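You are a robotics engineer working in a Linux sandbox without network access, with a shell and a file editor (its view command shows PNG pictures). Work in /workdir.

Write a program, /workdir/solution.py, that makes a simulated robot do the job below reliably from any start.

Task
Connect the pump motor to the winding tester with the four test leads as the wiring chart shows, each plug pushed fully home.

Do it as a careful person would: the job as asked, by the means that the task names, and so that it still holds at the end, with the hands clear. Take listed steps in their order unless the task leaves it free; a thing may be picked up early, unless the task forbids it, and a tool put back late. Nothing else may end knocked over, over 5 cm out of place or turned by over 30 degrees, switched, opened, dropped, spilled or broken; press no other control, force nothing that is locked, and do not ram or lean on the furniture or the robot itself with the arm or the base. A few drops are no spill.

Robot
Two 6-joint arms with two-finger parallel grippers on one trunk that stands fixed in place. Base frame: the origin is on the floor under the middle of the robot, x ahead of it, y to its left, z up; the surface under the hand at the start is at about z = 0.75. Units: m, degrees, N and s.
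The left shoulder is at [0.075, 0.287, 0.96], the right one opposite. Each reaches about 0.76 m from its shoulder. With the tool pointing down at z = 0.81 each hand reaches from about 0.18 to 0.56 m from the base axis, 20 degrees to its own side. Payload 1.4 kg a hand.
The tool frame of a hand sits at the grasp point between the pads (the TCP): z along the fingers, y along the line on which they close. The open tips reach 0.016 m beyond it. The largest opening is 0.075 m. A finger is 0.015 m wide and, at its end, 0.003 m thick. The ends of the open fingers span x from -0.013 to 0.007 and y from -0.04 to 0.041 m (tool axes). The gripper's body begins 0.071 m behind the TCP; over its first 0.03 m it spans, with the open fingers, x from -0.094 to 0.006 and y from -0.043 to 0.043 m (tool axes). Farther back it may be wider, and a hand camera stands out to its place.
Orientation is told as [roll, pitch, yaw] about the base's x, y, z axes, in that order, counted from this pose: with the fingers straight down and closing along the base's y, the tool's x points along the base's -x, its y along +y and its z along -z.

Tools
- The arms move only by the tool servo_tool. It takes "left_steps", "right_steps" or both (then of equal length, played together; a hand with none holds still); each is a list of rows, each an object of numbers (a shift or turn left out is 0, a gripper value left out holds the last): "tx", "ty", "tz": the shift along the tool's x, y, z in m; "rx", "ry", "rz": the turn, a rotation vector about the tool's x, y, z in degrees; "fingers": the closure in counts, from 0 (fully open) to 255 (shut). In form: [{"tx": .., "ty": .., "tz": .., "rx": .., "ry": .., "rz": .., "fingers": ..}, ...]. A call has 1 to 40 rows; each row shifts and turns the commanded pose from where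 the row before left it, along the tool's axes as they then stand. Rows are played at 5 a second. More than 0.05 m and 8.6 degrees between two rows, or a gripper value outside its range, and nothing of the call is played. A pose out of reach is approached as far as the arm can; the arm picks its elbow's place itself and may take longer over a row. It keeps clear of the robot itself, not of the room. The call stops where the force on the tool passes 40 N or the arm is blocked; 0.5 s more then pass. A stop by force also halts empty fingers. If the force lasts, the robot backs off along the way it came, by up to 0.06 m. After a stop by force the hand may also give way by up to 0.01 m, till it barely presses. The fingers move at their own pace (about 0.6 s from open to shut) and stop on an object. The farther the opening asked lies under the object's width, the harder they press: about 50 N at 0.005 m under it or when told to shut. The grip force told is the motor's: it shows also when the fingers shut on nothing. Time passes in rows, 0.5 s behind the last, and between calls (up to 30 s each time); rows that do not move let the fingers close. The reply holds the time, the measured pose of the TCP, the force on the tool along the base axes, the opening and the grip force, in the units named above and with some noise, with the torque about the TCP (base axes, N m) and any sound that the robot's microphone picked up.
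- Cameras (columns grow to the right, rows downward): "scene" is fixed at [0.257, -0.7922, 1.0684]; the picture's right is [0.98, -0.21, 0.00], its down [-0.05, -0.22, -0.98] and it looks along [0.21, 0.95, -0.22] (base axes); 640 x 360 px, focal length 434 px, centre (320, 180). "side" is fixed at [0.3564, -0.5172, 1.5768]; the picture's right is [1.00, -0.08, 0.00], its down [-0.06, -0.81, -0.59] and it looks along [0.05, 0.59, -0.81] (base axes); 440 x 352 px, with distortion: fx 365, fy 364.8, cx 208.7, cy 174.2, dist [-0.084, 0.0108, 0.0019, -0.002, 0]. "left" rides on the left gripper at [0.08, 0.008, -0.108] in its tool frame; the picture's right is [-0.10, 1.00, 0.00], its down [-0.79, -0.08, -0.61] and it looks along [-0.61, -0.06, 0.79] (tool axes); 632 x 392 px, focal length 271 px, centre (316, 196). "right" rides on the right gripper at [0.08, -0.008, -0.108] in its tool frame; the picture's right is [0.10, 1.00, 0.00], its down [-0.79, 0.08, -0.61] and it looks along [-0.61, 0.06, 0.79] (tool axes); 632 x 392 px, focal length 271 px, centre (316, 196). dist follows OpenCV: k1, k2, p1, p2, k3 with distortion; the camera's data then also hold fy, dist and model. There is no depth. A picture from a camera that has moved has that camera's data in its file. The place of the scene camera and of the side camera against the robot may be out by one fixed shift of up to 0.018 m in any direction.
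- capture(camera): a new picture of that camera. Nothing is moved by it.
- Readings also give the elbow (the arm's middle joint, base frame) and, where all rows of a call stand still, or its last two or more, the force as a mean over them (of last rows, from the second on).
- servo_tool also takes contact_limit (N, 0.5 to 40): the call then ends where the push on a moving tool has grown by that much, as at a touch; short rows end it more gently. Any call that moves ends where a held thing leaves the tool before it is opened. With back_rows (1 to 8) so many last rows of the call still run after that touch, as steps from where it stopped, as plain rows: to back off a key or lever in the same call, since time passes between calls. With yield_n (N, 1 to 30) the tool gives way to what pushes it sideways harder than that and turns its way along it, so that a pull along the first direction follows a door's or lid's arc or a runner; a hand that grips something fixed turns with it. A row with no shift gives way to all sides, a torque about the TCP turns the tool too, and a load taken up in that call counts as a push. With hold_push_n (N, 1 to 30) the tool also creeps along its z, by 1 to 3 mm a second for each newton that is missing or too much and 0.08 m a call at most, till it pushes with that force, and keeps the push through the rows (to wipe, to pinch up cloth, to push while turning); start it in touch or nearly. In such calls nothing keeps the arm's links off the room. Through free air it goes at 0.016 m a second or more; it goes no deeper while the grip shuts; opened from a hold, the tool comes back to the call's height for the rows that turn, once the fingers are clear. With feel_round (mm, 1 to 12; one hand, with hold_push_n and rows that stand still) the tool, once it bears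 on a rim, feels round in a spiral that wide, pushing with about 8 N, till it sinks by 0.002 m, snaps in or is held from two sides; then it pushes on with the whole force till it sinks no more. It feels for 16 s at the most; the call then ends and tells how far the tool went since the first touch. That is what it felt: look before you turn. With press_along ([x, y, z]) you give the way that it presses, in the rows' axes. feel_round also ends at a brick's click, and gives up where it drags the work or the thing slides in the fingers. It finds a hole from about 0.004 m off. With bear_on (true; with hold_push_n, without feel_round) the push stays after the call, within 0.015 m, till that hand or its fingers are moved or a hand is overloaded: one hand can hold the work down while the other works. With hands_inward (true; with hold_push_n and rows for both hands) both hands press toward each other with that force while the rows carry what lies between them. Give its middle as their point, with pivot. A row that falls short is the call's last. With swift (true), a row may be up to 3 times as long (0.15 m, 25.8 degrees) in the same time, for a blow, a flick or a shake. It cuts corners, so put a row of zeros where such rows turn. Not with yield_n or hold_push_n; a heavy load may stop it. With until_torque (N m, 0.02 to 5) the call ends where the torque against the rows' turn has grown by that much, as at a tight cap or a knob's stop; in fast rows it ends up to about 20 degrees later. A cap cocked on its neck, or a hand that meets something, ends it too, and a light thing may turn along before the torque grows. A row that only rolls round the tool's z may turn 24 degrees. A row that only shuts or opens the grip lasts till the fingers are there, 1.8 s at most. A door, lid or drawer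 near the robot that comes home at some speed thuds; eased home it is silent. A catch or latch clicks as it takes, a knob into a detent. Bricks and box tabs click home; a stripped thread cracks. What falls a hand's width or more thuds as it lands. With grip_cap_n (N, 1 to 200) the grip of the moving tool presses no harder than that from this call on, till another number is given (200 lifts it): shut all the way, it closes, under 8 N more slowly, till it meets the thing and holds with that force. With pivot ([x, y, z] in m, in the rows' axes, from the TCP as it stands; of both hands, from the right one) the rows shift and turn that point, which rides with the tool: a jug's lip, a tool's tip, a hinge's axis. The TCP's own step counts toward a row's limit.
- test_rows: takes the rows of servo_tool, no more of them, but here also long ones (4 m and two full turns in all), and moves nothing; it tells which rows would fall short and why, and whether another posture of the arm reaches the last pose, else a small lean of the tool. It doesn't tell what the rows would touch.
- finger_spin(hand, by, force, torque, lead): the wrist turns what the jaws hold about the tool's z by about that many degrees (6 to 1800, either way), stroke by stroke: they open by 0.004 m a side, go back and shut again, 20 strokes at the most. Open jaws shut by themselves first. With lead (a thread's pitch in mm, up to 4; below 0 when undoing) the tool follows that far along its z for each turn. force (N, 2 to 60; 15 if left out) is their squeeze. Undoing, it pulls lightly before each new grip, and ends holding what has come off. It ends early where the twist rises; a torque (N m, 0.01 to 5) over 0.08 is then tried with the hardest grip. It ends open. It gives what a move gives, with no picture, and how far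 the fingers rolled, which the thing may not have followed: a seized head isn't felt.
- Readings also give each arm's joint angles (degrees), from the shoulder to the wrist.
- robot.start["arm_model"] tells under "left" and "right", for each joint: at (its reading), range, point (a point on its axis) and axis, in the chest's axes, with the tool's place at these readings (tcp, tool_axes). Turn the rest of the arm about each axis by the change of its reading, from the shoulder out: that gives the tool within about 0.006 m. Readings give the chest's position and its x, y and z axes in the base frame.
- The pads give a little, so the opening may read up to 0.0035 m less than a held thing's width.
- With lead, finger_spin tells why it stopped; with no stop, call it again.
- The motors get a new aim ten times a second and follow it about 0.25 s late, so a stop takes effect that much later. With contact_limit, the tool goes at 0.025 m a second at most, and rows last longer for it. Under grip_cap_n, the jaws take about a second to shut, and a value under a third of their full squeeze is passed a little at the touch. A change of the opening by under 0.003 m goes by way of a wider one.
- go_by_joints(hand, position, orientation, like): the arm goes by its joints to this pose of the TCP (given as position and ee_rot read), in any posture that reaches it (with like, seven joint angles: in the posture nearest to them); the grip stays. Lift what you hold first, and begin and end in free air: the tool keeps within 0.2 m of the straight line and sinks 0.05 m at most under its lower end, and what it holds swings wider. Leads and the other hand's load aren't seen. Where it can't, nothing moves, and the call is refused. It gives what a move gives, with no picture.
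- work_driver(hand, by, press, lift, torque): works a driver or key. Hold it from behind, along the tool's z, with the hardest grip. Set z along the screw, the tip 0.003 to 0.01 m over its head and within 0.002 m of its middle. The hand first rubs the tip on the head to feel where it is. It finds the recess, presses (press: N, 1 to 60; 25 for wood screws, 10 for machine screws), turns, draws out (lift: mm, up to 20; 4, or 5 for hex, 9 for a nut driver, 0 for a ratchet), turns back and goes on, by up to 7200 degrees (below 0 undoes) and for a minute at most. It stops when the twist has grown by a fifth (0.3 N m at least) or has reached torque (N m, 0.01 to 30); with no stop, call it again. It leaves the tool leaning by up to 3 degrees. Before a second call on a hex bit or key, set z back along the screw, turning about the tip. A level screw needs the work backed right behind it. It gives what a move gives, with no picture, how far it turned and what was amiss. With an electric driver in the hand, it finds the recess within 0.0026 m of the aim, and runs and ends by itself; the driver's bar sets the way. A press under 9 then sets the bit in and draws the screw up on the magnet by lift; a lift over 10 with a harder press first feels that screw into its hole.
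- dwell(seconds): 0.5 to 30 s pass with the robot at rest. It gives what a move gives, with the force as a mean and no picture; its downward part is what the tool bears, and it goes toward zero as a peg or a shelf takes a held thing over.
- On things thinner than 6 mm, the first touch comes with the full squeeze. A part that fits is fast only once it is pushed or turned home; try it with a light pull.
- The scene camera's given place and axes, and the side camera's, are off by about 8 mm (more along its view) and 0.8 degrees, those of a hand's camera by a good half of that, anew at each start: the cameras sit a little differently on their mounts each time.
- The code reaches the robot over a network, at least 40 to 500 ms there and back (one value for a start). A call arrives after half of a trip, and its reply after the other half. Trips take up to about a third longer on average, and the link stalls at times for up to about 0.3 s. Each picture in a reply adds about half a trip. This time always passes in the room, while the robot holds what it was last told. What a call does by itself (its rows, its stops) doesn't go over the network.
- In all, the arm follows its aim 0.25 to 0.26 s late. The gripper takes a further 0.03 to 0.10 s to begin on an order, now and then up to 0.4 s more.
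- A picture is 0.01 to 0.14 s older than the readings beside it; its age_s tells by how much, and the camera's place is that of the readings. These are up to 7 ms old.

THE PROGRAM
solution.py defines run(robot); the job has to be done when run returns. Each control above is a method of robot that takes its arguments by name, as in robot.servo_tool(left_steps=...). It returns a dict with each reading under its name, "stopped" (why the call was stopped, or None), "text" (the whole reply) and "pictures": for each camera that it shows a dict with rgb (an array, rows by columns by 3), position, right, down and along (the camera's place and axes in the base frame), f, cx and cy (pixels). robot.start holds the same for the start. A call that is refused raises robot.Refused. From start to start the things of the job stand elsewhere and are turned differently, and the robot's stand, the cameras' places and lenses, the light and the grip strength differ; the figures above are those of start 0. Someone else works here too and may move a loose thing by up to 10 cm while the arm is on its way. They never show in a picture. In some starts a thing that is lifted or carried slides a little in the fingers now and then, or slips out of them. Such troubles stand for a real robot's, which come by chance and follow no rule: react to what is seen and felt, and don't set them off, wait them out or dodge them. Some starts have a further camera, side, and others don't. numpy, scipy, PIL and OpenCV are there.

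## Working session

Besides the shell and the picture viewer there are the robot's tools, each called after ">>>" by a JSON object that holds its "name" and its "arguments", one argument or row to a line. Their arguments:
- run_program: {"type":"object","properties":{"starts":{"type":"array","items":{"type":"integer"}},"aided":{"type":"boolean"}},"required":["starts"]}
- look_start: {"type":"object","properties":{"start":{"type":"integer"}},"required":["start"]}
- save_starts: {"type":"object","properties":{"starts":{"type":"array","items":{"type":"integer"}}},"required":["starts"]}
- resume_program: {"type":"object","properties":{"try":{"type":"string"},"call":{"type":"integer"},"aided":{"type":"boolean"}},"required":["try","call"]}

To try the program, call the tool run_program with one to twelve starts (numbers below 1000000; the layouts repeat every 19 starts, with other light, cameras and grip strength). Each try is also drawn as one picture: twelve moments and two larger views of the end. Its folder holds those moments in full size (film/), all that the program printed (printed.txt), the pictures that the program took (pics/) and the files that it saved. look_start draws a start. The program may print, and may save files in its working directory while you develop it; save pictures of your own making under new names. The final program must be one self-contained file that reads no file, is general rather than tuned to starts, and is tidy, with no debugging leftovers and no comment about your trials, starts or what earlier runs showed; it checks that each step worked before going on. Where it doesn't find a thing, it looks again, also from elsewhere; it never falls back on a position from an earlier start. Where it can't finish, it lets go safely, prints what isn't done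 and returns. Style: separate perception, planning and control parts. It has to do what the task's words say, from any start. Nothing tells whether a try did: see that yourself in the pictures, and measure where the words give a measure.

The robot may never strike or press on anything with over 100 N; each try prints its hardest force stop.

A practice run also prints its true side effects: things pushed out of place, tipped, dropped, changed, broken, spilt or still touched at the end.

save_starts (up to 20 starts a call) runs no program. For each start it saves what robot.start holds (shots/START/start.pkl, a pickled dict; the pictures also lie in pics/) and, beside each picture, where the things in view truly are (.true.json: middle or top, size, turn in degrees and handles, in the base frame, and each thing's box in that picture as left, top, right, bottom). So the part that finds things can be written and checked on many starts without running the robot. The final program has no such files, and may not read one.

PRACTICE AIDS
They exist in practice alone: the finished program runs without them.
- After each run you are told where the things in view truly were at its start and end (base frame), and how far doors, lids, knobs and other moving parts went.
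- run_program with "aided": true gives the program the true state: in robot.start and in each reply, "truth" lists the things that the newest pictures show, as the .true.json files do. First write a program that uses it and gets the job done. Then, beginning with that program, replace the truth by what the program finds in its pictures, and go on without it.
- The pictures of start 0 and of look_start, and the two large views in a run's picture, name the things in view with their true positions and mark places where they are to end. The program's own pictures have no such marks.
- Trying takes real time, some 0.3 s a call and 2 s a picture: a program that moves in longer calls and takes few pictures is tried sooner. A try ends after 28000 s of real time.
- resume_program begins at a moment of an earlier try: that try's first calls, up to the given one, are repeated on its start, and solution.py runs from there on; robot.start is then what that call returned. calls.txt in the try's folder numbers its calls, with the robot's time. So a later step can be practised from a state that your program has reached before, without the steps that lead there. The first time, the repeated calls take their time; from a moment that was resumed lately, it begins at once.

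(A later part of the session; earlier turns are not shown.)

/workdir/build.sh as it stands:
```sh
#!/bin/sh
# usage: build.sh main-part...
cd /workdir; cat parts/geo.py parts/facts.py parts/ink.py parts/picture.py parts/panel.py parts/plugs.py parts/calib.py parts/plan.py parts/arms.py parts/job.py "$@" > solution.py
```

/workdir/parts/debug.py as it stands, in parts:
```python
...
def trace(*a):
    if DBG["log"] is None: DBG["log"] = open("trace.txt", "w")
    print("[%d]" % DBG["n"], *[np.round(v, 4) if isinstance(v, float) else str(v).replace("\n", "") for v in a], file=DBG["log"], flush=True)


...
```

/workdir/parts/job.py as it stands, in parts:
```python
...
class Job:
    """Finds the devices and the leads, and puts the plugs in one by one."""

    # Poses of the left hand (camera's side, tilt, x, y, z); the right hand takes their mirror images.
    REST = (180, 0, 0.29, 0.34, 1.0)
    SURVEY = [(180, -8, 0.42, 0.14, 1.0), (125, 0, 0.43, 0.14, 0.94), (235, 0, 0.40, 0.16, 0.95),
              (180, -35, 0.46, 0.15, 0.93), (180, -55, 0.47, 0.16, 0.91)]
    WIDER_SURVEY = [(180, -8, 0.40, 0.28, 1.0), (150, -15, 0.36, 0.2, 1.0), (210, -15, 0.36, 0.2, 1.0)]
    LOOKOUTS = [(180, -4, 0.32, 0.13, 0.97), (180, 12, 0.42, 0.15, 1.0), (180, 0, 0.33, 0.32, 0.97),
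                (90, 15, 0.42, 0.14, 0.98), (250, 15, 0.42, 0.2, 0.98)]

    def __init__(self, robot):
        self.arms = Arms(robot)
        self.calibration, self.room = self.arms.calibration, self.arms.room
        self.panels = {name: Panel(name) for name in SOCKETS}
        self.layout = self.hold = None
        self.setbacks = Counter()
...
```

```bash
        for hand in sorted(HANDS, key=lambda hand: -SIDE[hand] * arms.tool(hand)[1, 3]):
            if arms.tool(hand)[2, 3] < TABLE + 0.03:
                arms.nudge(hand, 0.05 * Z)
            arms.travel({hand: mirrored(hand, *self.REST)})

    def inspect(self):
        """Looks at all plugs that were put in, and takes back those that are not home any more."""
        for device, hand in (("motor", "left"), ("tester", "right")):
            unsure = [end for end in ENDS if end[1] == device and end in self.room.plugged]
            for around in (180, 140, 220):
                view = unsure and plan_view(self.room, hand, self.calibration.device(device)[:3, 3], around,
                                            self.arms.state(OTHER[hand]))
                if unsure and view is not None:
                    self.arms.travel({hand: view}, gap=SHUT_GAP)
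                    picture = self.anchored_look(hand, device)
                    heights = {end: self.plug_height(picture, end) for end in unsure}
                    unsure = [end for end, height in heights.items() if height is None or height > 0.0025]
            self.room.plugged -= set(unsure)
            self.arms.travel({hand: mirrored(hand, *self.REST)})

    def work(self):
        """Goes on until all plugs are home or nothing more can be done."""
        for _ in range(30):
            step = None
            try:
                self.withdraw()
                if not self.open_ends():
                    self.inspect()
                    if not self.open_ends():
                        return
                step = self.next_step()
                if step is None:
                    return
                self.pick(step)
                if step.spot is None:
                    self.insert()
                else:
                    self.lay_down(step.spot)
            except (Setback, self.arms.robot.Refused) as setback:
                trace("SETBACK", setback)
                if step:
                    self.setbacks[step.end] += 1
                    self.setbacks[step.end, step.hand, step.spot is not None] += 1


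def run(robot):
    job = Job(robot)
    try:
        if job.survey():
            job.work()
        job.withdraw()
    except (Setback, robot.Refused) as setback:
        print("Gave up:", setback)
    for colour, device in job.open_ends():
        print(f"Not done: the {colour} lead is not plugged into {WIRING[colour][device]} on the {device}.")
E
cat > parts/debug.py <<'E'


import pickle, time, traceback
np.set_printoptions(precision=4, suppress=True, linewidth=220)
DBG = {"n": 0, "log": None, "calls": [], "img": 0, "t0": time.time()}


def trace(*a):
    if DBG["log"] is None: DBG["log"] = open("trace.txt", "w")
    print("[%d]" % DBG["n"], *[np.round(v, 4) if isinstance(v, float) else str(v).replace("\n", "") for v in a], file=DBG["log"], flush=True)


def overlay(pictures, plug):
    ims = []
    for p in pictures:
        c = np.clip(p.project(plug_middle(plug)), [70, 70], p.size - 70).astype(int)
        im = p.rgb.copy(); im[~p.free] = im[~p.free] * 0.85 + [25, 0, 25]
        im = cv2.resize(im[c[1] - 70:c[1] + 70, c[0] - 70:c[0] + 70], None, fx=3, fy=3, interpolation=cv2.INTER_CUBIC)
        for hull in PLUG_HULLS[:2] + [prism(0.002, 8, PIN, 0)]:
            uv = (p.project(apply(plug, hull)) - c + 70) * 3 + 1
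            cv2.polylines(im, [cv2.convexHull(np.int32(uv * 8))], True, (255, 0, 255), 1, cv2.LINE_8, 3)
        ims.append(im)
    DBG["img"] += 1
    cv2.imwrite("ov_%03d_%d.jpg" % (DBG["n"], DBG["img"]), np.clip(np.hstack(ims)[..., ::-1], 0, 255).astype(np.uint8))


class Spy:
    def __init__(s, robot):
        s.robot = robot; s.start = robot.start; s.Refused = robot.Refused
        DBG["calls"].append(("start", {}, {k: v for k, v in robot.start.items()}))

    def __getattr__(s, name):
        def call(**k):
            r = getattr(s.robot, name)(**k); DBG["n"] += 1
            DBG["calls"].append((name, k, {a: ({c: {x: y for x, y in p.items() if x != "rgb"} for c, p in v.items()} if a == "pictures" else v) for a, v in r.items()}))
            if name == "servo_tool":
                hs = [h for h in HANDS if h + "_steps" in k]
                extra = [l for l in r["text"].split("\n") if not l.startswith(("left", "right", "chest", "clock", "stopped"))]
                trace("  servo", hs, len(k[hs[0] + "_steps"]), {a: b for a, b in k.items() if "steps" not in a and a != "press_along"} or "", "t", r["clock"], [(r[h + "_position"], r[h + "_wrist_force"], r[h + "_finger_gap"]) for h in hs], (r["stopped"] or "")[:100], extra or "")
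            elif "truth" in r:
                now = {(t["name"][0], tuple(t["centre"]), t["yaw"], t["tilt"]) for t in r["truth"] if t["name"].endswith("plug")}
                trace("  capture", k["camera"], sorted(now - DBG.setdefault("seen", set()))); DBG["seen"] |= now
            else:
                trace("  " + name, k)
            return r
        return call


plain_run = run


def run(robot):
    robot = Spy(robot)
    try:
        plain_run(robot)
    except Exception:
        trace("CRASH", traceback.format_exc()); print("CRASH")
    finally:
        trace("END", time.time() - DBG["t0"], time.process_time())
        pickle.dump(DBG["calls"], open("calls.pkl", "wb"))
E
./build.sh parts/debug.py && cat > fake.py <<'E'
import os; os.environ['OMP_NUM_THREADS']='1'; os.environ['OPENBLAS_NUM_THREADS']='1'
import pickle,sys,numpy as np,time,json,glob
from solution import *
def setup(run='007_start0'):
    C=pickle.load(open(f'runs/{run}/calls.pkl','rb')); st=C[0][2]
    class R: start=st
    J=Job(R)
    line=[l for l in open(f'runs/{run}/trace.txt') if 'survey' in l][0]
    d=eval('['+line.split('survey ')[1].split("} [")[0].rstrip().rstrip('}').replace('} {','},{').replace('array','np.array')+'}]')
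    J.calibration.places,J.calibration.arms=d
    return J
if __name__=='__main__':
    J=setup(); cal,room=J.calibration,J.room
    for h in HANDS:
        for p in J.SURVEY+J.WIDER_SURVEY+J.LOOKOUTS+[J.REST]:
            q,m=cal.joints(h,mirrored(h,*p)); print(h,p,q.round(),m.round(),np.round(room.clearances(h,q,0.075,(cal.joints(OTHER[h],mirrored(OTHER[h],*p))[0],0.075)),3))
    for my in (0.15,0.2,0.25):
        cal.places['motor'][1]=my; cal.places['tester'][1]=my-0.3; room.plugged=set()
        for end in ENDS:
            for h in HANDS:
                t=time.time(); k,tw=plan_insertion(room,h,USUAL_HOLD,end); o=''
                if np.isfinite(k):
                    s=room.socket(*end); home=upright(USUAL_HOLD,s,tw); q=cal.joints(h,shifted(home,PIN*Z))[0]; w=OTHER[h]
                    v=plan_view(room,w,s,tw+110*SIDE[w],(q,HELD_GAP))
                    if v is not None:
                        e=(v@cal.mount(w))[:3,3]-s-0.015*Z; qw=cal.joints(w,v)[0]
                        r=room.route(w,cal.joints(w,mirrored(w,*J.REST))[0],qw,SHUT_GAP,(cal.joints(h,standoff(home))[0],HELD_GAP))
                        o=(np.linalg.norm(e).round(2),wrap(azimuth(e)-tw).round(),(90-angle_between(e,Z)).round(),v[:3,3].round(2),np.round(room.clearances(w,qw,SHUT_GAP,(q,HELD_GAP)),3),r and len(r))
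                    else: o='NO VIEW'
                print(my,end,h,np.round(k,2),tw.round(),*o,round(time.time()-t,2))
            room.plugged.add(end)
E
python fake.py
```

```text
left (180, -8, 0.42, 0.14, 1.0) [21. 31. 60. 82. 92. 24.] 6.0 [0.224 0.109 0.125]
left (125, 0, 0.43, 0.14, 0.94) [ 25.  40.  61.  81.  89. -28.] 7.0 [0.174 0.103 0.066]
left (235, 0, 0.4, 0.16, 0.95) [14. 24. 83. 74. 89. 72.] 14.0 [0.183 0.113 0.133]
left (180, -35, 0.46, 0.15, 0.93) [ 22.  15. 103.  29. 103.  21.] 59.0 [0.163 0.116 0.145]
left (180, -55, 0.47, 0.16, 0.91) [ 24.   9. 128.  -9. 110.  16.] 47.0 [0.134 0.102 0.165]
left (180, -8, 0.4, 0.28, 1.0) [ 2. 18. 80. 76. 90.  4.] 12.0 [0.23  0.115 0.405]
left (150, -15, 0.36, 0.2, 1.0) [ 17.   5.  94.  66.  86. -10.] 22.0 [0.233 0.118 0.215]
left (210, -15, 0.36, 0.2, 1.0) [ 17.   7.  93.  71. 100.  48.] 17.0 [0.233 0.118 0.242]
left (180, -4, 0.32, 0.13, 0.97) [29. 13. 92. 72. 91. 31.] 16.0 [0.203 0.117 0.105]
left (180, 12, 0.42, 0.15, 1.0) [ 17.  60.  13. 119.  85.  20.] -88.0 [0.2   0.085 0.15 ]
left (180, 0, 0.33, 0.32, 0.97) [-5.  9. 98. 74. 89. -3.] 14.0 [0.203 0.118 0.485]
left (90, 15, 0.42, 0.14, 0.98) [ 33.  42.  52.  96. 102. -54.] -8.0 [ 0.213  0.101 -0.015]
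left (250, 15, 0.42, 0.2, 0.98) [ 1. 28. 74. 83. 75. 73.] 5.0 [0.213 0.111 0.255]
left (180, 0, 0.29, 0.34, 1.0) [-10.   1. 100.  80.  89.  -7.] 8.0 [0.233 0.118 0.505]
right (180, -8, 0.42, 0.14, 1.0) [24. 31. 60. 79. 93. 24.] 9.0 [0.222 0.107 0.125]
right (125, 0, 0.43, 0.14, 0.94) [ 27.  39.  61.  77.  90. -28.] 11.0 [0.174 0.101 0.066]
right (235, 0, 0.4, 0.16, 0.95) [17. 24. 83. 71. 90. 72.] 17.0 [0.184 0.111 0.133]
right (180, -35, 0.46, 0.15, 0.93) [ 25.  15. 104.  26. 103.  21.] 62.0 [0.163 0.114 0.145]
right (180, -55, 0.47, 0.16, 0.91) [ 26.   9. 128. -12. 110.  16.] 47.0 [0.134 0.095 0.165]
right (180, -8, 0.4, 0.28, 1.0) [ 4. 17. 80. 73. 90.  4.] 15.0 [0.229 0.114 0.405]
right (150, -15, 0.36, 0.2, 1.0) [ 19.   5.  94.  63.  87. -10.] 25.0 [0.231 0.116 0.215]
right (210, -15, 0.36, 0.2, 1.0) [ 20.   7.  93.  68. 101.  48.] 20.0 [0.231 0.116 0.242]
right (180, -4, 0.32, 0.13, 0.97) [31. 13. 92. 69. 92. 31.] 19.0 [0.203 0.115 0.105]
right (180, 12, 0.42, 0.15, 1.0) [ 20.  60.  13. 116.  86.  19.] -88.0 [0.198 0.078 0.15 ]
right (180, 0, 0.33, 0.32, 0.97) [-3.  9. 98. 71. 90. -3.] 17.0 [0.204 0.116 0.485]
right (90, 15, 0.42, 0.14, 0.98) [ 35.  42.  52.  93. 102. -54.] -5.0 [ 0.213  0.1   -0.015]
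right (250, 15, 0.42, 0.2, 0.98) [ 4. 28. 75. 80. 75. 73.] 8.0 [0.213 0.109 0.255]
right (180, 0, 0.29, 0.34, 1.0) [ -7.   1. 100.  77.  90.  -7.] 11.0 [0.232 0.117 0.505]
0.15 ('red', 'motor') left 0.0 -1.0 0.24 -125.0 26.0 [0.54 0.   0.87] [0.1   0.051 0.05 ] 1 0.27
0.15 ('red', 'motor') right 0.0 -1.0 0.24 125.0 26.0 [0.53 0.24 0.87] [0.099 0.038 0.058] 1 0.23
0.15 ('red', 'tester') left 0.0 -1.0 0.24 -125.0 26.0 [ 0.53 -0.19  0.88] [0.112 0.035 0.046] 1 0.27
0.15 ('red', 'tester') right 0.0 -1.0 0.28 110.0 26.0 [0.46 0.03 0.89] [0.103 0.08  0.044] 2 1.03
0.15 ('yellow', 'motor') left 0.0 -1.0 0.28 -110.0 26.0 [ 0.46 -0.03  0.87] [0.087 0.058 0.048] 2 1.07
0.15 ('yellow', 'motor') right 0.0 -1.0 0.24 125.0 26.0 [0.55 0.23 0.87] [0.105 0.039 0.061] 1 0.45
0.15 ('yellow', 'tester') left 0.05 -11.0 0.24 -110.0 26.0 [ 0.55 -0.29  0.89] [0.128 0.038 0.045] 1 0.44
0.15 ('yellow', 'tester') right 0.0 -1.0 0.28 110.0 26.0 [ 0.46 -0.05  0.89] [0.103 0.059 0.044] 2 2.13
0.15 ('blue', 'tester') left 0.0 -1.0 0.24 -125.0 26.0 [ 0.54 -0.26  0.88] [0.108 0.039 0.05 ] 1 0.33
0.15 ('blue', 'tester') right 0.0 -1.0 0.28 125.0 26.0 [0.53 0.01 0.94] [0.174 0.042 0.052] 1 0.25
0.15 ('blue', 'motor') left 0.0 -1.0 0.28 -110.0 26.0 [0.47 0.09 0.87] [0.087 0.055 0.048] 2 1.06
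0.15 ('blue', 'motor') right 0.35 24.0 0.2 110.0 26.0 [0.54 0.29 0.85] [0.082 0.045 0.046] 1 0.42
0.15 ('green', 'tester') left 0.96 -26.0 0.2 -110.0 26.0 [ 0.53 -0.31  0.84] [0.072 0.04  0.064] 1 0.49
0.15 ('green', 'tester') right 0.0 -1.0 0.28 125.0 26.0 [ 0.52 -0.07  0.94] [0.174 0.043 0.055] 1 0.22
0.15 ('green', 'motor') left 0.0 -1.0 0.28 -125.0 26.0 [0.43 0.05 0.83] [0.07  0.075 0.061] 1 0.28
0.15 ('green', 'motor') right 0.05 9.0 0.24 110.0 26.0 [0.56 0.3  0.89] [0.128 0.041 0.054] 1 0.39
0.2 ('red', 'motor') left 0.0 -1.0 0.24 -110.0 34.0 [0.47 0.06 0.84] [0.071 0.054 0.044] 1 0.18
0.2 ('red', 'motor') right 0.09 9.0 0.24 110.0 26.0 [0.56 0.31 0.89] [0.128 0.041 0.054] 1 0.25
0.2 ('red', 'tester') left 0.0 -1.0 0.24 -125.0 26.0 [ 0.53 -0.14  0.88] [0.112 0.035 0.046] 1 0.29
0.2 ('red', 'tester') right 0.0 -1.0 0.24 125.0 26.0 [0.55 0.1  0.88] [0.113 0.034 0.061] 2 1.19
0.2 ('yellow', 'motor') left 0.0 -1.0 0.28 -110.0 26.0 [0.46 0.02 0.87] [0.087 0.058 0.048] 2 1.13
0.2 ('yellow', 'motor') right 0.0 -1.0 0.24 125.0 26.0 [0.55 0.28 0.87] [0.105 0.039 0.061] 1 0.35
0.2 ('yellow', 'tester') left 0.0 -1.0 0.24 -125.0 26.0 [ 0.52 -0.23  0.87] [0.067 0.037 0.053] 1 0.45
0.2 ('yellow', 'tester') right 0.0 -1.0 0.28 110.0 26.0 [0.46 0.   0.89] [0.103 0.059 0.044] 2 1.24
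0.2 ('blue', 'tester') left 0.0 -1.0 0.24 -125.0 26.0 [ 0.54 -0.21  0.88] [0.108 0.039 0.05 ] 1 0.38
0.2 ('blue', 'tester') right 0.0 -1.0 0.28 125.0 26.0 [0.53 0.06 0.94] [0.174 0.042 0.05 ] 1 0.31
0.2 ('blue', 'motor') left 0.0 -1.0 0.28 -110.0 26.0 [0.47 0.14 0.87] [0.087 0.055 0.048] 2 1.09
0.2 ('blue', 'motor') right inf -46.0 0.0
0.2 ('green', 'tester') left 0.01 -6.0 0.24 -125.0 26.0 [ 0.51 -0.27  0.87] [0.067 0.054 0.053] 1 0.41
0.2 ('green', 'tester') right 0.0 -1.0 0.28 125.0 26.0 [ 0.52 -0.02  0.94] [0.174 0.043 0.053] 1 0.25
0.2 ('green', 'motor') left 0.0 -1.0 0.28 -125.0 26.0 [0.43 0.1  0.83] [0.07  0.075 0.059] 1 0.25
0.2 ('green', 'motor') right 1.87 29.0 0.2 125.0 34.0 [0.5  0.32 0.85] [0.078 0.035 0.053] 1 0.64
0.25 ('red', 'motor') left 0.0 -1.0 0.24 -110.0 34.0 [0.47 0.11 0.84] [0.071 0.054 0.044] 1 0.16
0.25 ('red', 'motor') right 1.01 39.0 0.2 110.0 26.0 [0.52 0.31 0.85] [0.082 0.041 0.046] 1 0.34
0.25 ('red', 'tester') left 0.0 -1.0 0.24 -125.0 26.0 [ 0.52 -0.1   0.87] [0.067 0.035 0.053] 1 0.27
0.25 ('red', 'tester') right 0.0 -1.0 0.24 125.0 26.0 [0.55 0.15 0.88] [0.113 0.034 0.061] 2 0.79
0.25 ('yellow', 'motor') left 0.0 -1.0 0.24 -110.0 34.0 [0.47 0.07 0.84] [0.071 0.04  0.044] 2 0.93
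0.25 ('yellow', 'motor') right 0.11 14.0 0.24 110.0 26.0 [0.55 0.32 0.89] [0.128 0.047 0.054] 1 0.34
0.25 ('yellow', 'tester') left 0.0 -1.0 0.24 -125.0 26.0 [ 0.52 -0.18  0.87] [0.067 0.037 0.053] 1 0.35
0.25 ('yellow', 'tester') right 0.0 -1.0 0.28 110.0 26.0 [0.46 0.05 0.89] [0.103 0.059 0.044] 2 1.04
0.25 ('blue', 'tester') left 0.0 -1.0 0.24 -125.0 26.0 [ 0.54 -0.16  0.88] [0.108 0.039 0.05 ] 1 0.36
0.25 ('blue', 'tester') right 0.0 -1.0 0.28 125.0 26.0 [0.43 0.09 0.85] [0.084 0.088 0.059] 1 0.33
0.25 ('blue', 'motor') left 0.0 -1.0 0.28 -110.0 26.0 [0.47 0.19 0.87] [0.087 0.055 0.048] 2 0.98
0.25 ('blue', 'motor') right inf -46.0 0.0
0.25 ('green', 'tester') left 0.0 -1.0 0.24 -125.0 26.0 [ 0.52 -0.22  0.87] [0.067 0.037 0.053] 1 0.36
0.25 ('green', 'tester') right 0.0 -1.0 0.28 125.0 26.0 [0.52 0.03 0.94] [0.174 0.043 0.051] 1 0.3
0.25 ('green', 'motor') left 0.0 -1.0 0.28 -125.0 26.0 [0.43 0.15 0.83] [0.07  0.075 0.051] 1 0.19
0.25 ('green', 'motor') right inf -46.0 0.0
```

```bash
cd /workdir && python - <<'E'
s=open('parts/job.py').read()
a=s.index('    LOOKOUTS = '); b=s.index('\n\n    def __init__')
s=s[:a]+'''    LOOKOUTS = [(180, -4, 0.32, 0.13, 0.97), (180, 0, 0.33, 0.32, 0.97), (125, 0, 0.42, 0.16, 0.96),
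                (250, 10, 0.42, 0.2, 0.98), (180, -8, 0.41, 0.14, 1.0)]'''+s[b:]
open('parts/job.py','w').write(s)
E
./build.sh parts/debug.py && python -c "import solution"
```

```text
(no output)
```

>>> {"name": "run_program", "arguments": {
  "starts": [0,1,2,3],
  "aided": true
}}

```text
start 0: the program ran to its end; ended at 1360 s after 548 calls; force stops 1, the hardest at 45 N; side effects: none; picture: runs/009_start0/film.png
truly, at the start (base frame, m): red test lead middle [0.283, 0.211, 0.749]; red test plug middle [0.314, 0.049, 0.757], turned -162.0 degrees; red test plug middle [0.355, 0.062, 0.756], turned -162.0 degrees; blue test lead middle [0.351, -0.291, 0.753]; blue test plug middle [0.309, -0.131, 0.756], turned 7.0 degrees; blue test plug middle [0.353, -0.126, 0.756], turned 7.0 degrees; yellow test lead middle [0.437, 0.253, 0.753]; yellow test plug middle [0.417, 0.088, 0.756], turned -179.0 degrees; yellow test plug middle [0.461, 0.089, 0.756], turned -179.0 degrees; green test lead middle [0.402, -0.188, 0.753]; green test plug middle [0.404, -0.021, 0.756], turned -30.0 degrees; green test plug middle [0.442, -0.043, 0.756], turned -30.0 degrees
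truly, at the end (base frame, m): red test lead middle [0.499, 0.059, 0.815]; red test plug middle [0.559, -0.04, 0.816], turned 100.0 degrees; red test plug middle [0.552, 0.18, 0.808], turned 97.0 degrees; blue test lead middle [0.538, 0.073, 0.84]; blue test plug middle [0.559, -0.08, 0.817], turned 64.0 degrees; blue test plug middle [0.552, 0.26, 0.808], turned 88.0 degrees; yellow test lead middle [0.492, 0.068, 0.802]; yellow test plug middle [0.552, 0.14, 0.808], turned 94.0 degrees; yellow test plug middle [0.571, -0.114, 0.813], turned 180.0 degrees; green test lead middle [0.534, 0.029, 0.847]; green test plug middle [0.552, 0.22, 0.808], turned 151.0 degrees; green test plug middle [0.559, -0.16, 0.816], turned 85.0 degrees
Not done: the yellow lead is not plugged into COM on the tester.

start 1: the program ran to its end; ended at 809 s after 387 calls; force stops 0; side effects: none; picture: runs/009_start1/film.png
truly, at the start (base frame, m): red test lead middle [0.229, 0.21, 0.737]; red test plug middle [0.267, 0.05, 0.756], turned -155.0 degrees; red test plug middle [0.307, 0.069, 0.756], turned -154.0 degrees; blue test lead middle [0.284, -0.196, 0.753]; blue test plug middle [0.272, -0.032, 0.756], turned -4.0 degrees; blue test plug middle [0.316, -0.035, 0.756], turned -4.0 degrees; yellow test lead middle [0.385, 0.278, 0.753]; yellow test plug middle [0.366, 0.114, 0.756], turned -179.0 degrees; yellow test plug middle [0.41, 0.114, 0.756], turned -179.0 degrees; green test lead middle [0.352, -0.342, 0.753]; green test plug middle [0.304, -0.183, 0.756], turned 9.0 degrees; green test plug middle [0.348, -0.176, 0.756], turned 9.0 degrees
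truly, at the end (base frame, m): red test lead middle [0.274, -0.023, 0.752]; red test plug middle [0.205, -0.042, 0.655], turned -43.0 degrees; red test plug middle [0.196, -0.048, 0.619], turned -43.0 degrees; blue test lead middle [0.451, 0.024, 0.813]; blue test plug middle [0.502, 0.21, 0.808], turned 137.0 degrees; blue test plug middle [0.509, -0.13, 0.816], turned 80.0 degrees; yellow test lead middle [0.506, 0.044, 0.85]; yellow test plug middle [0.502, 0.09, 0.808], turned 93.0 degrees; yellow test plug middle [0.509, -0.17, 0.816], turned 179.0 degrees; green test lead middle [0.492, -0.046, 0.833]; green test plug middle [0.509, -0.21, 0.816], turned 90.0 degrees; green test plug middle [0.502, 0.17, 0.808], turned 85.0 degrees
Not done: the red lead is not plugged into U1 on the motor.
Not done: the red lead is not plugged into MAIN on the tester.

start 2: the program ran to its end; ended at 1461 s after 620 calls; force stops 1, the hardest at 41 N; side effects: none; picture: runs/009_start2/film.png
truly, at the start (base frame, m): red test lead middle [0.345, 0.201, 0.753]; red test plug middle [0.318, 0.037, 0.756], turned 178.0 degrees; red test plug middle [0.362, 0.036, 0.756], turned 178.0 degrees; blue test lead middle [0.356, -0.272, 0.753]; blue test plug middle [0.317, -0.111, 0.756], turned 6.0 degrees; blue test plug middle [0.36, -0.107, 0.756], turned 6.0 degrees; yellow test lead middle [0.431, 0.146, 0.753]; yellow test plug middle [0.399, -0.012, 0.756], turned 167.0 degrees; yellow test plug middle [0.442, -0.022, 0.756], turned 167.0 degrees; green test lead middle [0.455, -0.306, 0.753]; green test plug middle [0.399, -0.15, 0.756], turned 12.0 degrees; green test plug middle [0.442, -0.141, 0.756], turned 12.0 degrees
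truly, at the end (base frame, m): red test lead middle [0.574, 0.008, 0.835]; red test plug middle [0.552, 0.08, 0.808], turned 121.0 degrees; red test plug middle [0.559, -0.14, 0.816], turned 85.0 degrees; blue test lead middle [0.543, -0.037, 0.82]; blue test plug middle [0.552, 0.16, 0.808], turned 155.0 degrees; blue test plug middle [0.559, -0.18, 0.816], turned 86.0 degrees; yellow test lead middle [0.531, -0.065, 0.819]; yellow test plug middle [0.552, 0.04, 0.808], turned 90.0 degrees; yellow test plug middle [0.559, -0.22, 0.817], turned 94.0 degrees; green test lead middle [0.537, -0.092, 0.818]; green test plug middle [0.559, -0.26, 0.816], turned 85.0 degrees; green test plug middle [0.552, 0.12, 0.808], turned 56.0 degrees

start 3: the program ran to its end; ended at 1010 s after 571 calls; force stops 3, the hardest at 41 N; side effects: none; picture: runs/009_start3/film.png
truly, at the start (base frame, m): red test lead middle [0.438, 0.112, 0.753]; red test plug middle [0.461, -0.006, 0.756], turned 147.0 degrees; red test plug middle [0.498, -0.03, 0.756], turned 147.0 degrees; blue test lead middle [0.39, -0.252, 0.753]; blue test plug middle [0.323, -0.101, 0.756], turned 16.0 degrees; blue test plug middle [0.365, -0.089, 0.756], turned 16.0 degrees; yellow test lead middle [0.274, 0.139, 0.733]; yellow test plug middle [0.311, -0.02, 0.756], turned -156.0 degrees; yellow test plug middle [0.351, -0.001, 0.756], turned -155.0 degrees; green test lead middle [0.476, -0.359, 0.753]; green test plug middle [0.422, -0.203, 0.756], turned 11.0 degrees; green test plug middle [0.466, -0.194, 0.756], turned 11.0 degrees
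truly, at the end (base frame, m): red test lead middle [0.432, 0.151, 0.763]; red test plug middle [0.455, -0.018, 0.756], turned 140.0 degrees; red test plug middle [0.316, 0.199, 0.757], turned -180.0 degrees; blue test lead middle [0.497, -0.084, 0.791]; blue test plug middle [0.559, -0.13, 0.816], turned 87.0 degrees; blue test plug middle [0.317, -0.06, 0.756], turned 64.0 degrees; yellow test lead middle [0.465, 0.153, 0.782]; yellow test plug middle [0.552, 0.09, 0.808], turned 26.0 degrees; yellow test plug middle [0.299, 0.037, 0.756], turned 127.0 degrees; green test lead middle [0.509, -0.084, 0.804]; green test plug middle [0.559, -0.21, 0.816], turned 90.0 degrees; green test plug middle [0.437, -0.07, 0.757], turned -151.0 degrees
Not done: the red lead is not plugged into U1 on the motor.
Not done: the red lead is not plugged into MAIN on the tester.
Not done: the yellow lead is not plugged into COM on the tester.
Not done: the blue lead is not plugged into Z2 on the motor.
Not done: the green lead is not plugged into PE on the motor.
```

```bash
cd /workdir && cat > sm.sh <<'E'
#!/bin/sh
# short summary of runs
for d in "$@"; do echo "== $d"; grep -E "STEP|SETBACK|CRASH|END|pushed|passed its limit|left the tool|leaves|thud|laid|blocked" runs/$d/trace.txt | sed -E 's/array//g; s/np.float64//g; s/ +/ /g' | cut -c1-${W:-130}; done
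E
chmod +x sm.sh; ./sm.sh 009_start0 009_start1
```

```text
== 009_start0
[23] STEP 1.4255 ('red', 'motor') right [0.3144 0.0356 0.7567] False
[42] pushed False [ 0.0065 0.0017 -0.0128]
[43] pushed False [ 0.0051 0.0027 -0.0141]
[57] pushed False [ 0.0057 -0.002 -0.0144]
[58] pushed False [ 0.0048 -0.0007 -0.0146]
[67] pushed False [ 0.0053 -0.0029 -0.0103]
[69] SETBACK the plug does not go in
[73] laid 0.0036
[79] STEP 0.0204 ('red', 'motor') left [0.3437 0.0543 0.7567] False
[99] pushed False [-0.0024 -0.0003 -0.0095]
[111] pushed False [ 0.0114 0.0021 -0.0063]
[121] pushed True [-0.0012 0.0004 -0.0165]
[130] STEP 1.0204 ('red', 'tester') left [ 0.3243 -0.0525 0.7565] False
[151] pushed True [-0.0033 -0. -0.0185]
[160] STEP 0.0204 ('yellow', 'motor') left [0.4143 0.0766 0.7565] False
[178] pushed True [-0.001 0.0007 -0.0218]
[187] STEP 3.6917 ('yellow', 'tester') left [0.4583 0.0752 0.7567] False
[206] pushed False [ 0.0035 -0.0009 -0.012 ]
[207] pushed False [ 0.0017 -0.0025 -0.0116]
[210] servo ['left'] 2 t 494.9 [([0.5402, -0.1158, 0.8397], [-0.1, 0.7, 0.0], 0.0)] stopped in row 2 (left hand): the held thing l
[210] SETBACK the hand was stopped
[216] STEP 0.0204 ('blue', 'tester') right [ 0.3034 -0.1215 0.7568] False
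[236] pushed False [-0.0046 0.0035 -0.0217]
[237] pushed False [-0.004 0.003 -0.0225]
[246] pushed False [-0.0005 0.0004 -0.0173]
[247] pushed False [ 0.0005 -0.0013 -0.0169]
[259] pushed False [ 0.0004 -0.0015 -0.0166]
[260] pushed False [-0.0005 -0. -0.0203]
[262] SETBACK the plug does not go in
[266] laid 0.0038
[272] STEP 1.0204 ('blue', 'tester') right [ 0.3082 -0.0344 0.7566] False
[289] pushed False [ 0.0023 -0.0011 -0.0207]
[290] pushed True [ 0.0018 -0.0015 -0.0209]
[299] STEP 7.0119 ('blue', 'motor') right [ 0.3337 -0.1118 0.7567] (([ 0.3074, -0.0506, 0.7565]), (-140.0))
[312] laid 0.0089
[319] STEP 0.8291 ('blue', 'motor') left [0.3061 0.1277 0.7566] False
[337] servo ['left'] 3 {'hold_push_n': 20, 'feel_round': 4} t 819.2 [([0.5453, 0.2593, 0.8119], [-2.0, -0.3, 1.6], 0.0137)] stoppe
[337] pushed True [-0.0017 -0.0003 -0.0219]
[346] STEP 0.5391 ('green', 'tester') left [ 0.4038 -0.0187 0.7567] False
[371] pushed False [-0.0023 -0.0049 -0.0087]
[385] pushed False [ 0.0054 -0.0075 -0.0065]
[394] pushed False [ 0.0096 -0.0006 -0.0077]
[396] SETBACK the plug does not go in
[400] laid 0.0007
[407] STEP 1.3334 ('green', 'tester') left [0.352 0.0934 0.7567] False
[425] pushed False [ 0.0019 -0.0035 -0.0116]
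[426] pushed False [ 0.0008 -0.0039 -0.0113]
[440] pushed False [ 0.0033 -0.0071 -0.0133]
[441] pushed False [ 0.009 -0.0018 -0.0138]
[456] pushed False [ 0.0039 -0.006 -0.0162]
[457] pushed False [ 0.0049 -0.004 -0.0162]
[459] SETBACK the plug does not go in
[464] laid 0.0051
[470] STEP 0.3469 ('green', 'motor') left [ 0.3848 -0.0193 0.7565] False
[487] pushed True [-0.0003 0.0008 -0.0207]
[496] STEP 3.0204 ('green', 'tester') right [ 0.4687 -0.0388 0.7572] False
[514] pushed False [ 0.0046 -0.0017 -0.0167]
[515] pushed False [ 0.0043 -0.001 -0.0187]
[525] pushed True [ 0.0011 0.0008 -0.0239]
[548] END 2996.1469 93.6218
== 009_start1
[23] STEP 1.6062 ('red', 'motor') right [0.2965 0.0657 0.7567] False
[42] pushed False [-0.0033 -0.0002 -0.0159]
[43] pushed False [-0.0057 0.0027 -0.0183]
[52] pushed False [-0.0052 -0.0038 -0.0145]
[53] pushed False [-0.0105 0.0006 -0.0168]
[65] pushed False [-0.001 -0.005 -0.0089]
[67] SETBACK the plug does not go in
[71] laid -0.0007
[77] STEP 2.187 ('red', 'motor') right [0.3906 0.0267 0.7569] False
[89] SETBACK the plug has slipped out
[91] servo ['left', 'right'] 8 t 189.5 [([0.3271, 0.1138, 0.9693], [-2.0, 2.6, -0.5], 0.0745), ([0.3257, -0.1324, 0.9708], [0.2, -
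[93] STEP 0.0204 ('yellow', 'motor') left [0.3547 0.1123 0.7565] False
[111] pushed True [ 0.0002 0.0017 -0.0196]
[120] STEP 6.5666 ('yellow', 'tester') left [0.4018 0.1133 0.7566] False
[123] SETBACK the plug cannot be gripped
[128] STEP 5.0262 ('yellow', 'tester') left [0.4024 0.1129 0.7566] False
[131] SETBACK the plug cannot be gripped
[136] STEP 4.3265 ('blue', 'tester') right [ 0.3073 -0.0175 0.7564] False
[142] SETBACK a finger came down on something
[147] STEP 2.0613 ('blue', 'tester') right [ 0.3065 -0.0176 0.7566] False
[166] pushed True [-0.0055 -0.0031 -0.0186]
[175] STEP 4.7012 ('blue', 'motor') left [ 0.2562 -0.016 0.7567] False
[197] pushed False [ 0.0025 -0.0043 -0.008 ]
[208] pushed False [ 0.0067 0.0031 -0.0076]
[220] pushed False [-0.0025 -0.0087 -0.0073]
[222] SETBACK the plug does not go in
[226] laid 0.0031
[233] STEP 0.1315 ('blue', 'motor') right [0.3074 0.2041 0.7567] False
[252] pushed True [-0.0018 0.0004 -0.0199]
[261] STEP 0.0204 ('green', 'tester') right [ 0.2949 -0.1693 0.7564] False
[281] pushed False [ 0.0061 -0.0002 -0.0125]
[282] pushed False [ 0.005 -0.0008 -0.0135]
[294] pushed True [ 0.002 0.002 -0.0246]
[303] STEP 4.8553 ('green', 'motor') right [ 0.3277 -0.1644 0.7563] False
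[322] pushed True [-0.0003 -0.0011 -0.02 ]
[331] STEP 6.7788 ('yellow', 'tester') left [0.4004 0.1073 0.7565] False
[348] pushed False [ 0.0022 -0.0032 -0.0124]
[349] pushed False [ 0.0026 -0.0027 -0.0123]
[363] pushed False [ 0.0013 0.0017 -0.0225]
[364] pushed True [ 0.0013 0.002 -0.023 ]
[387] END 2152.7738 89.4198
```

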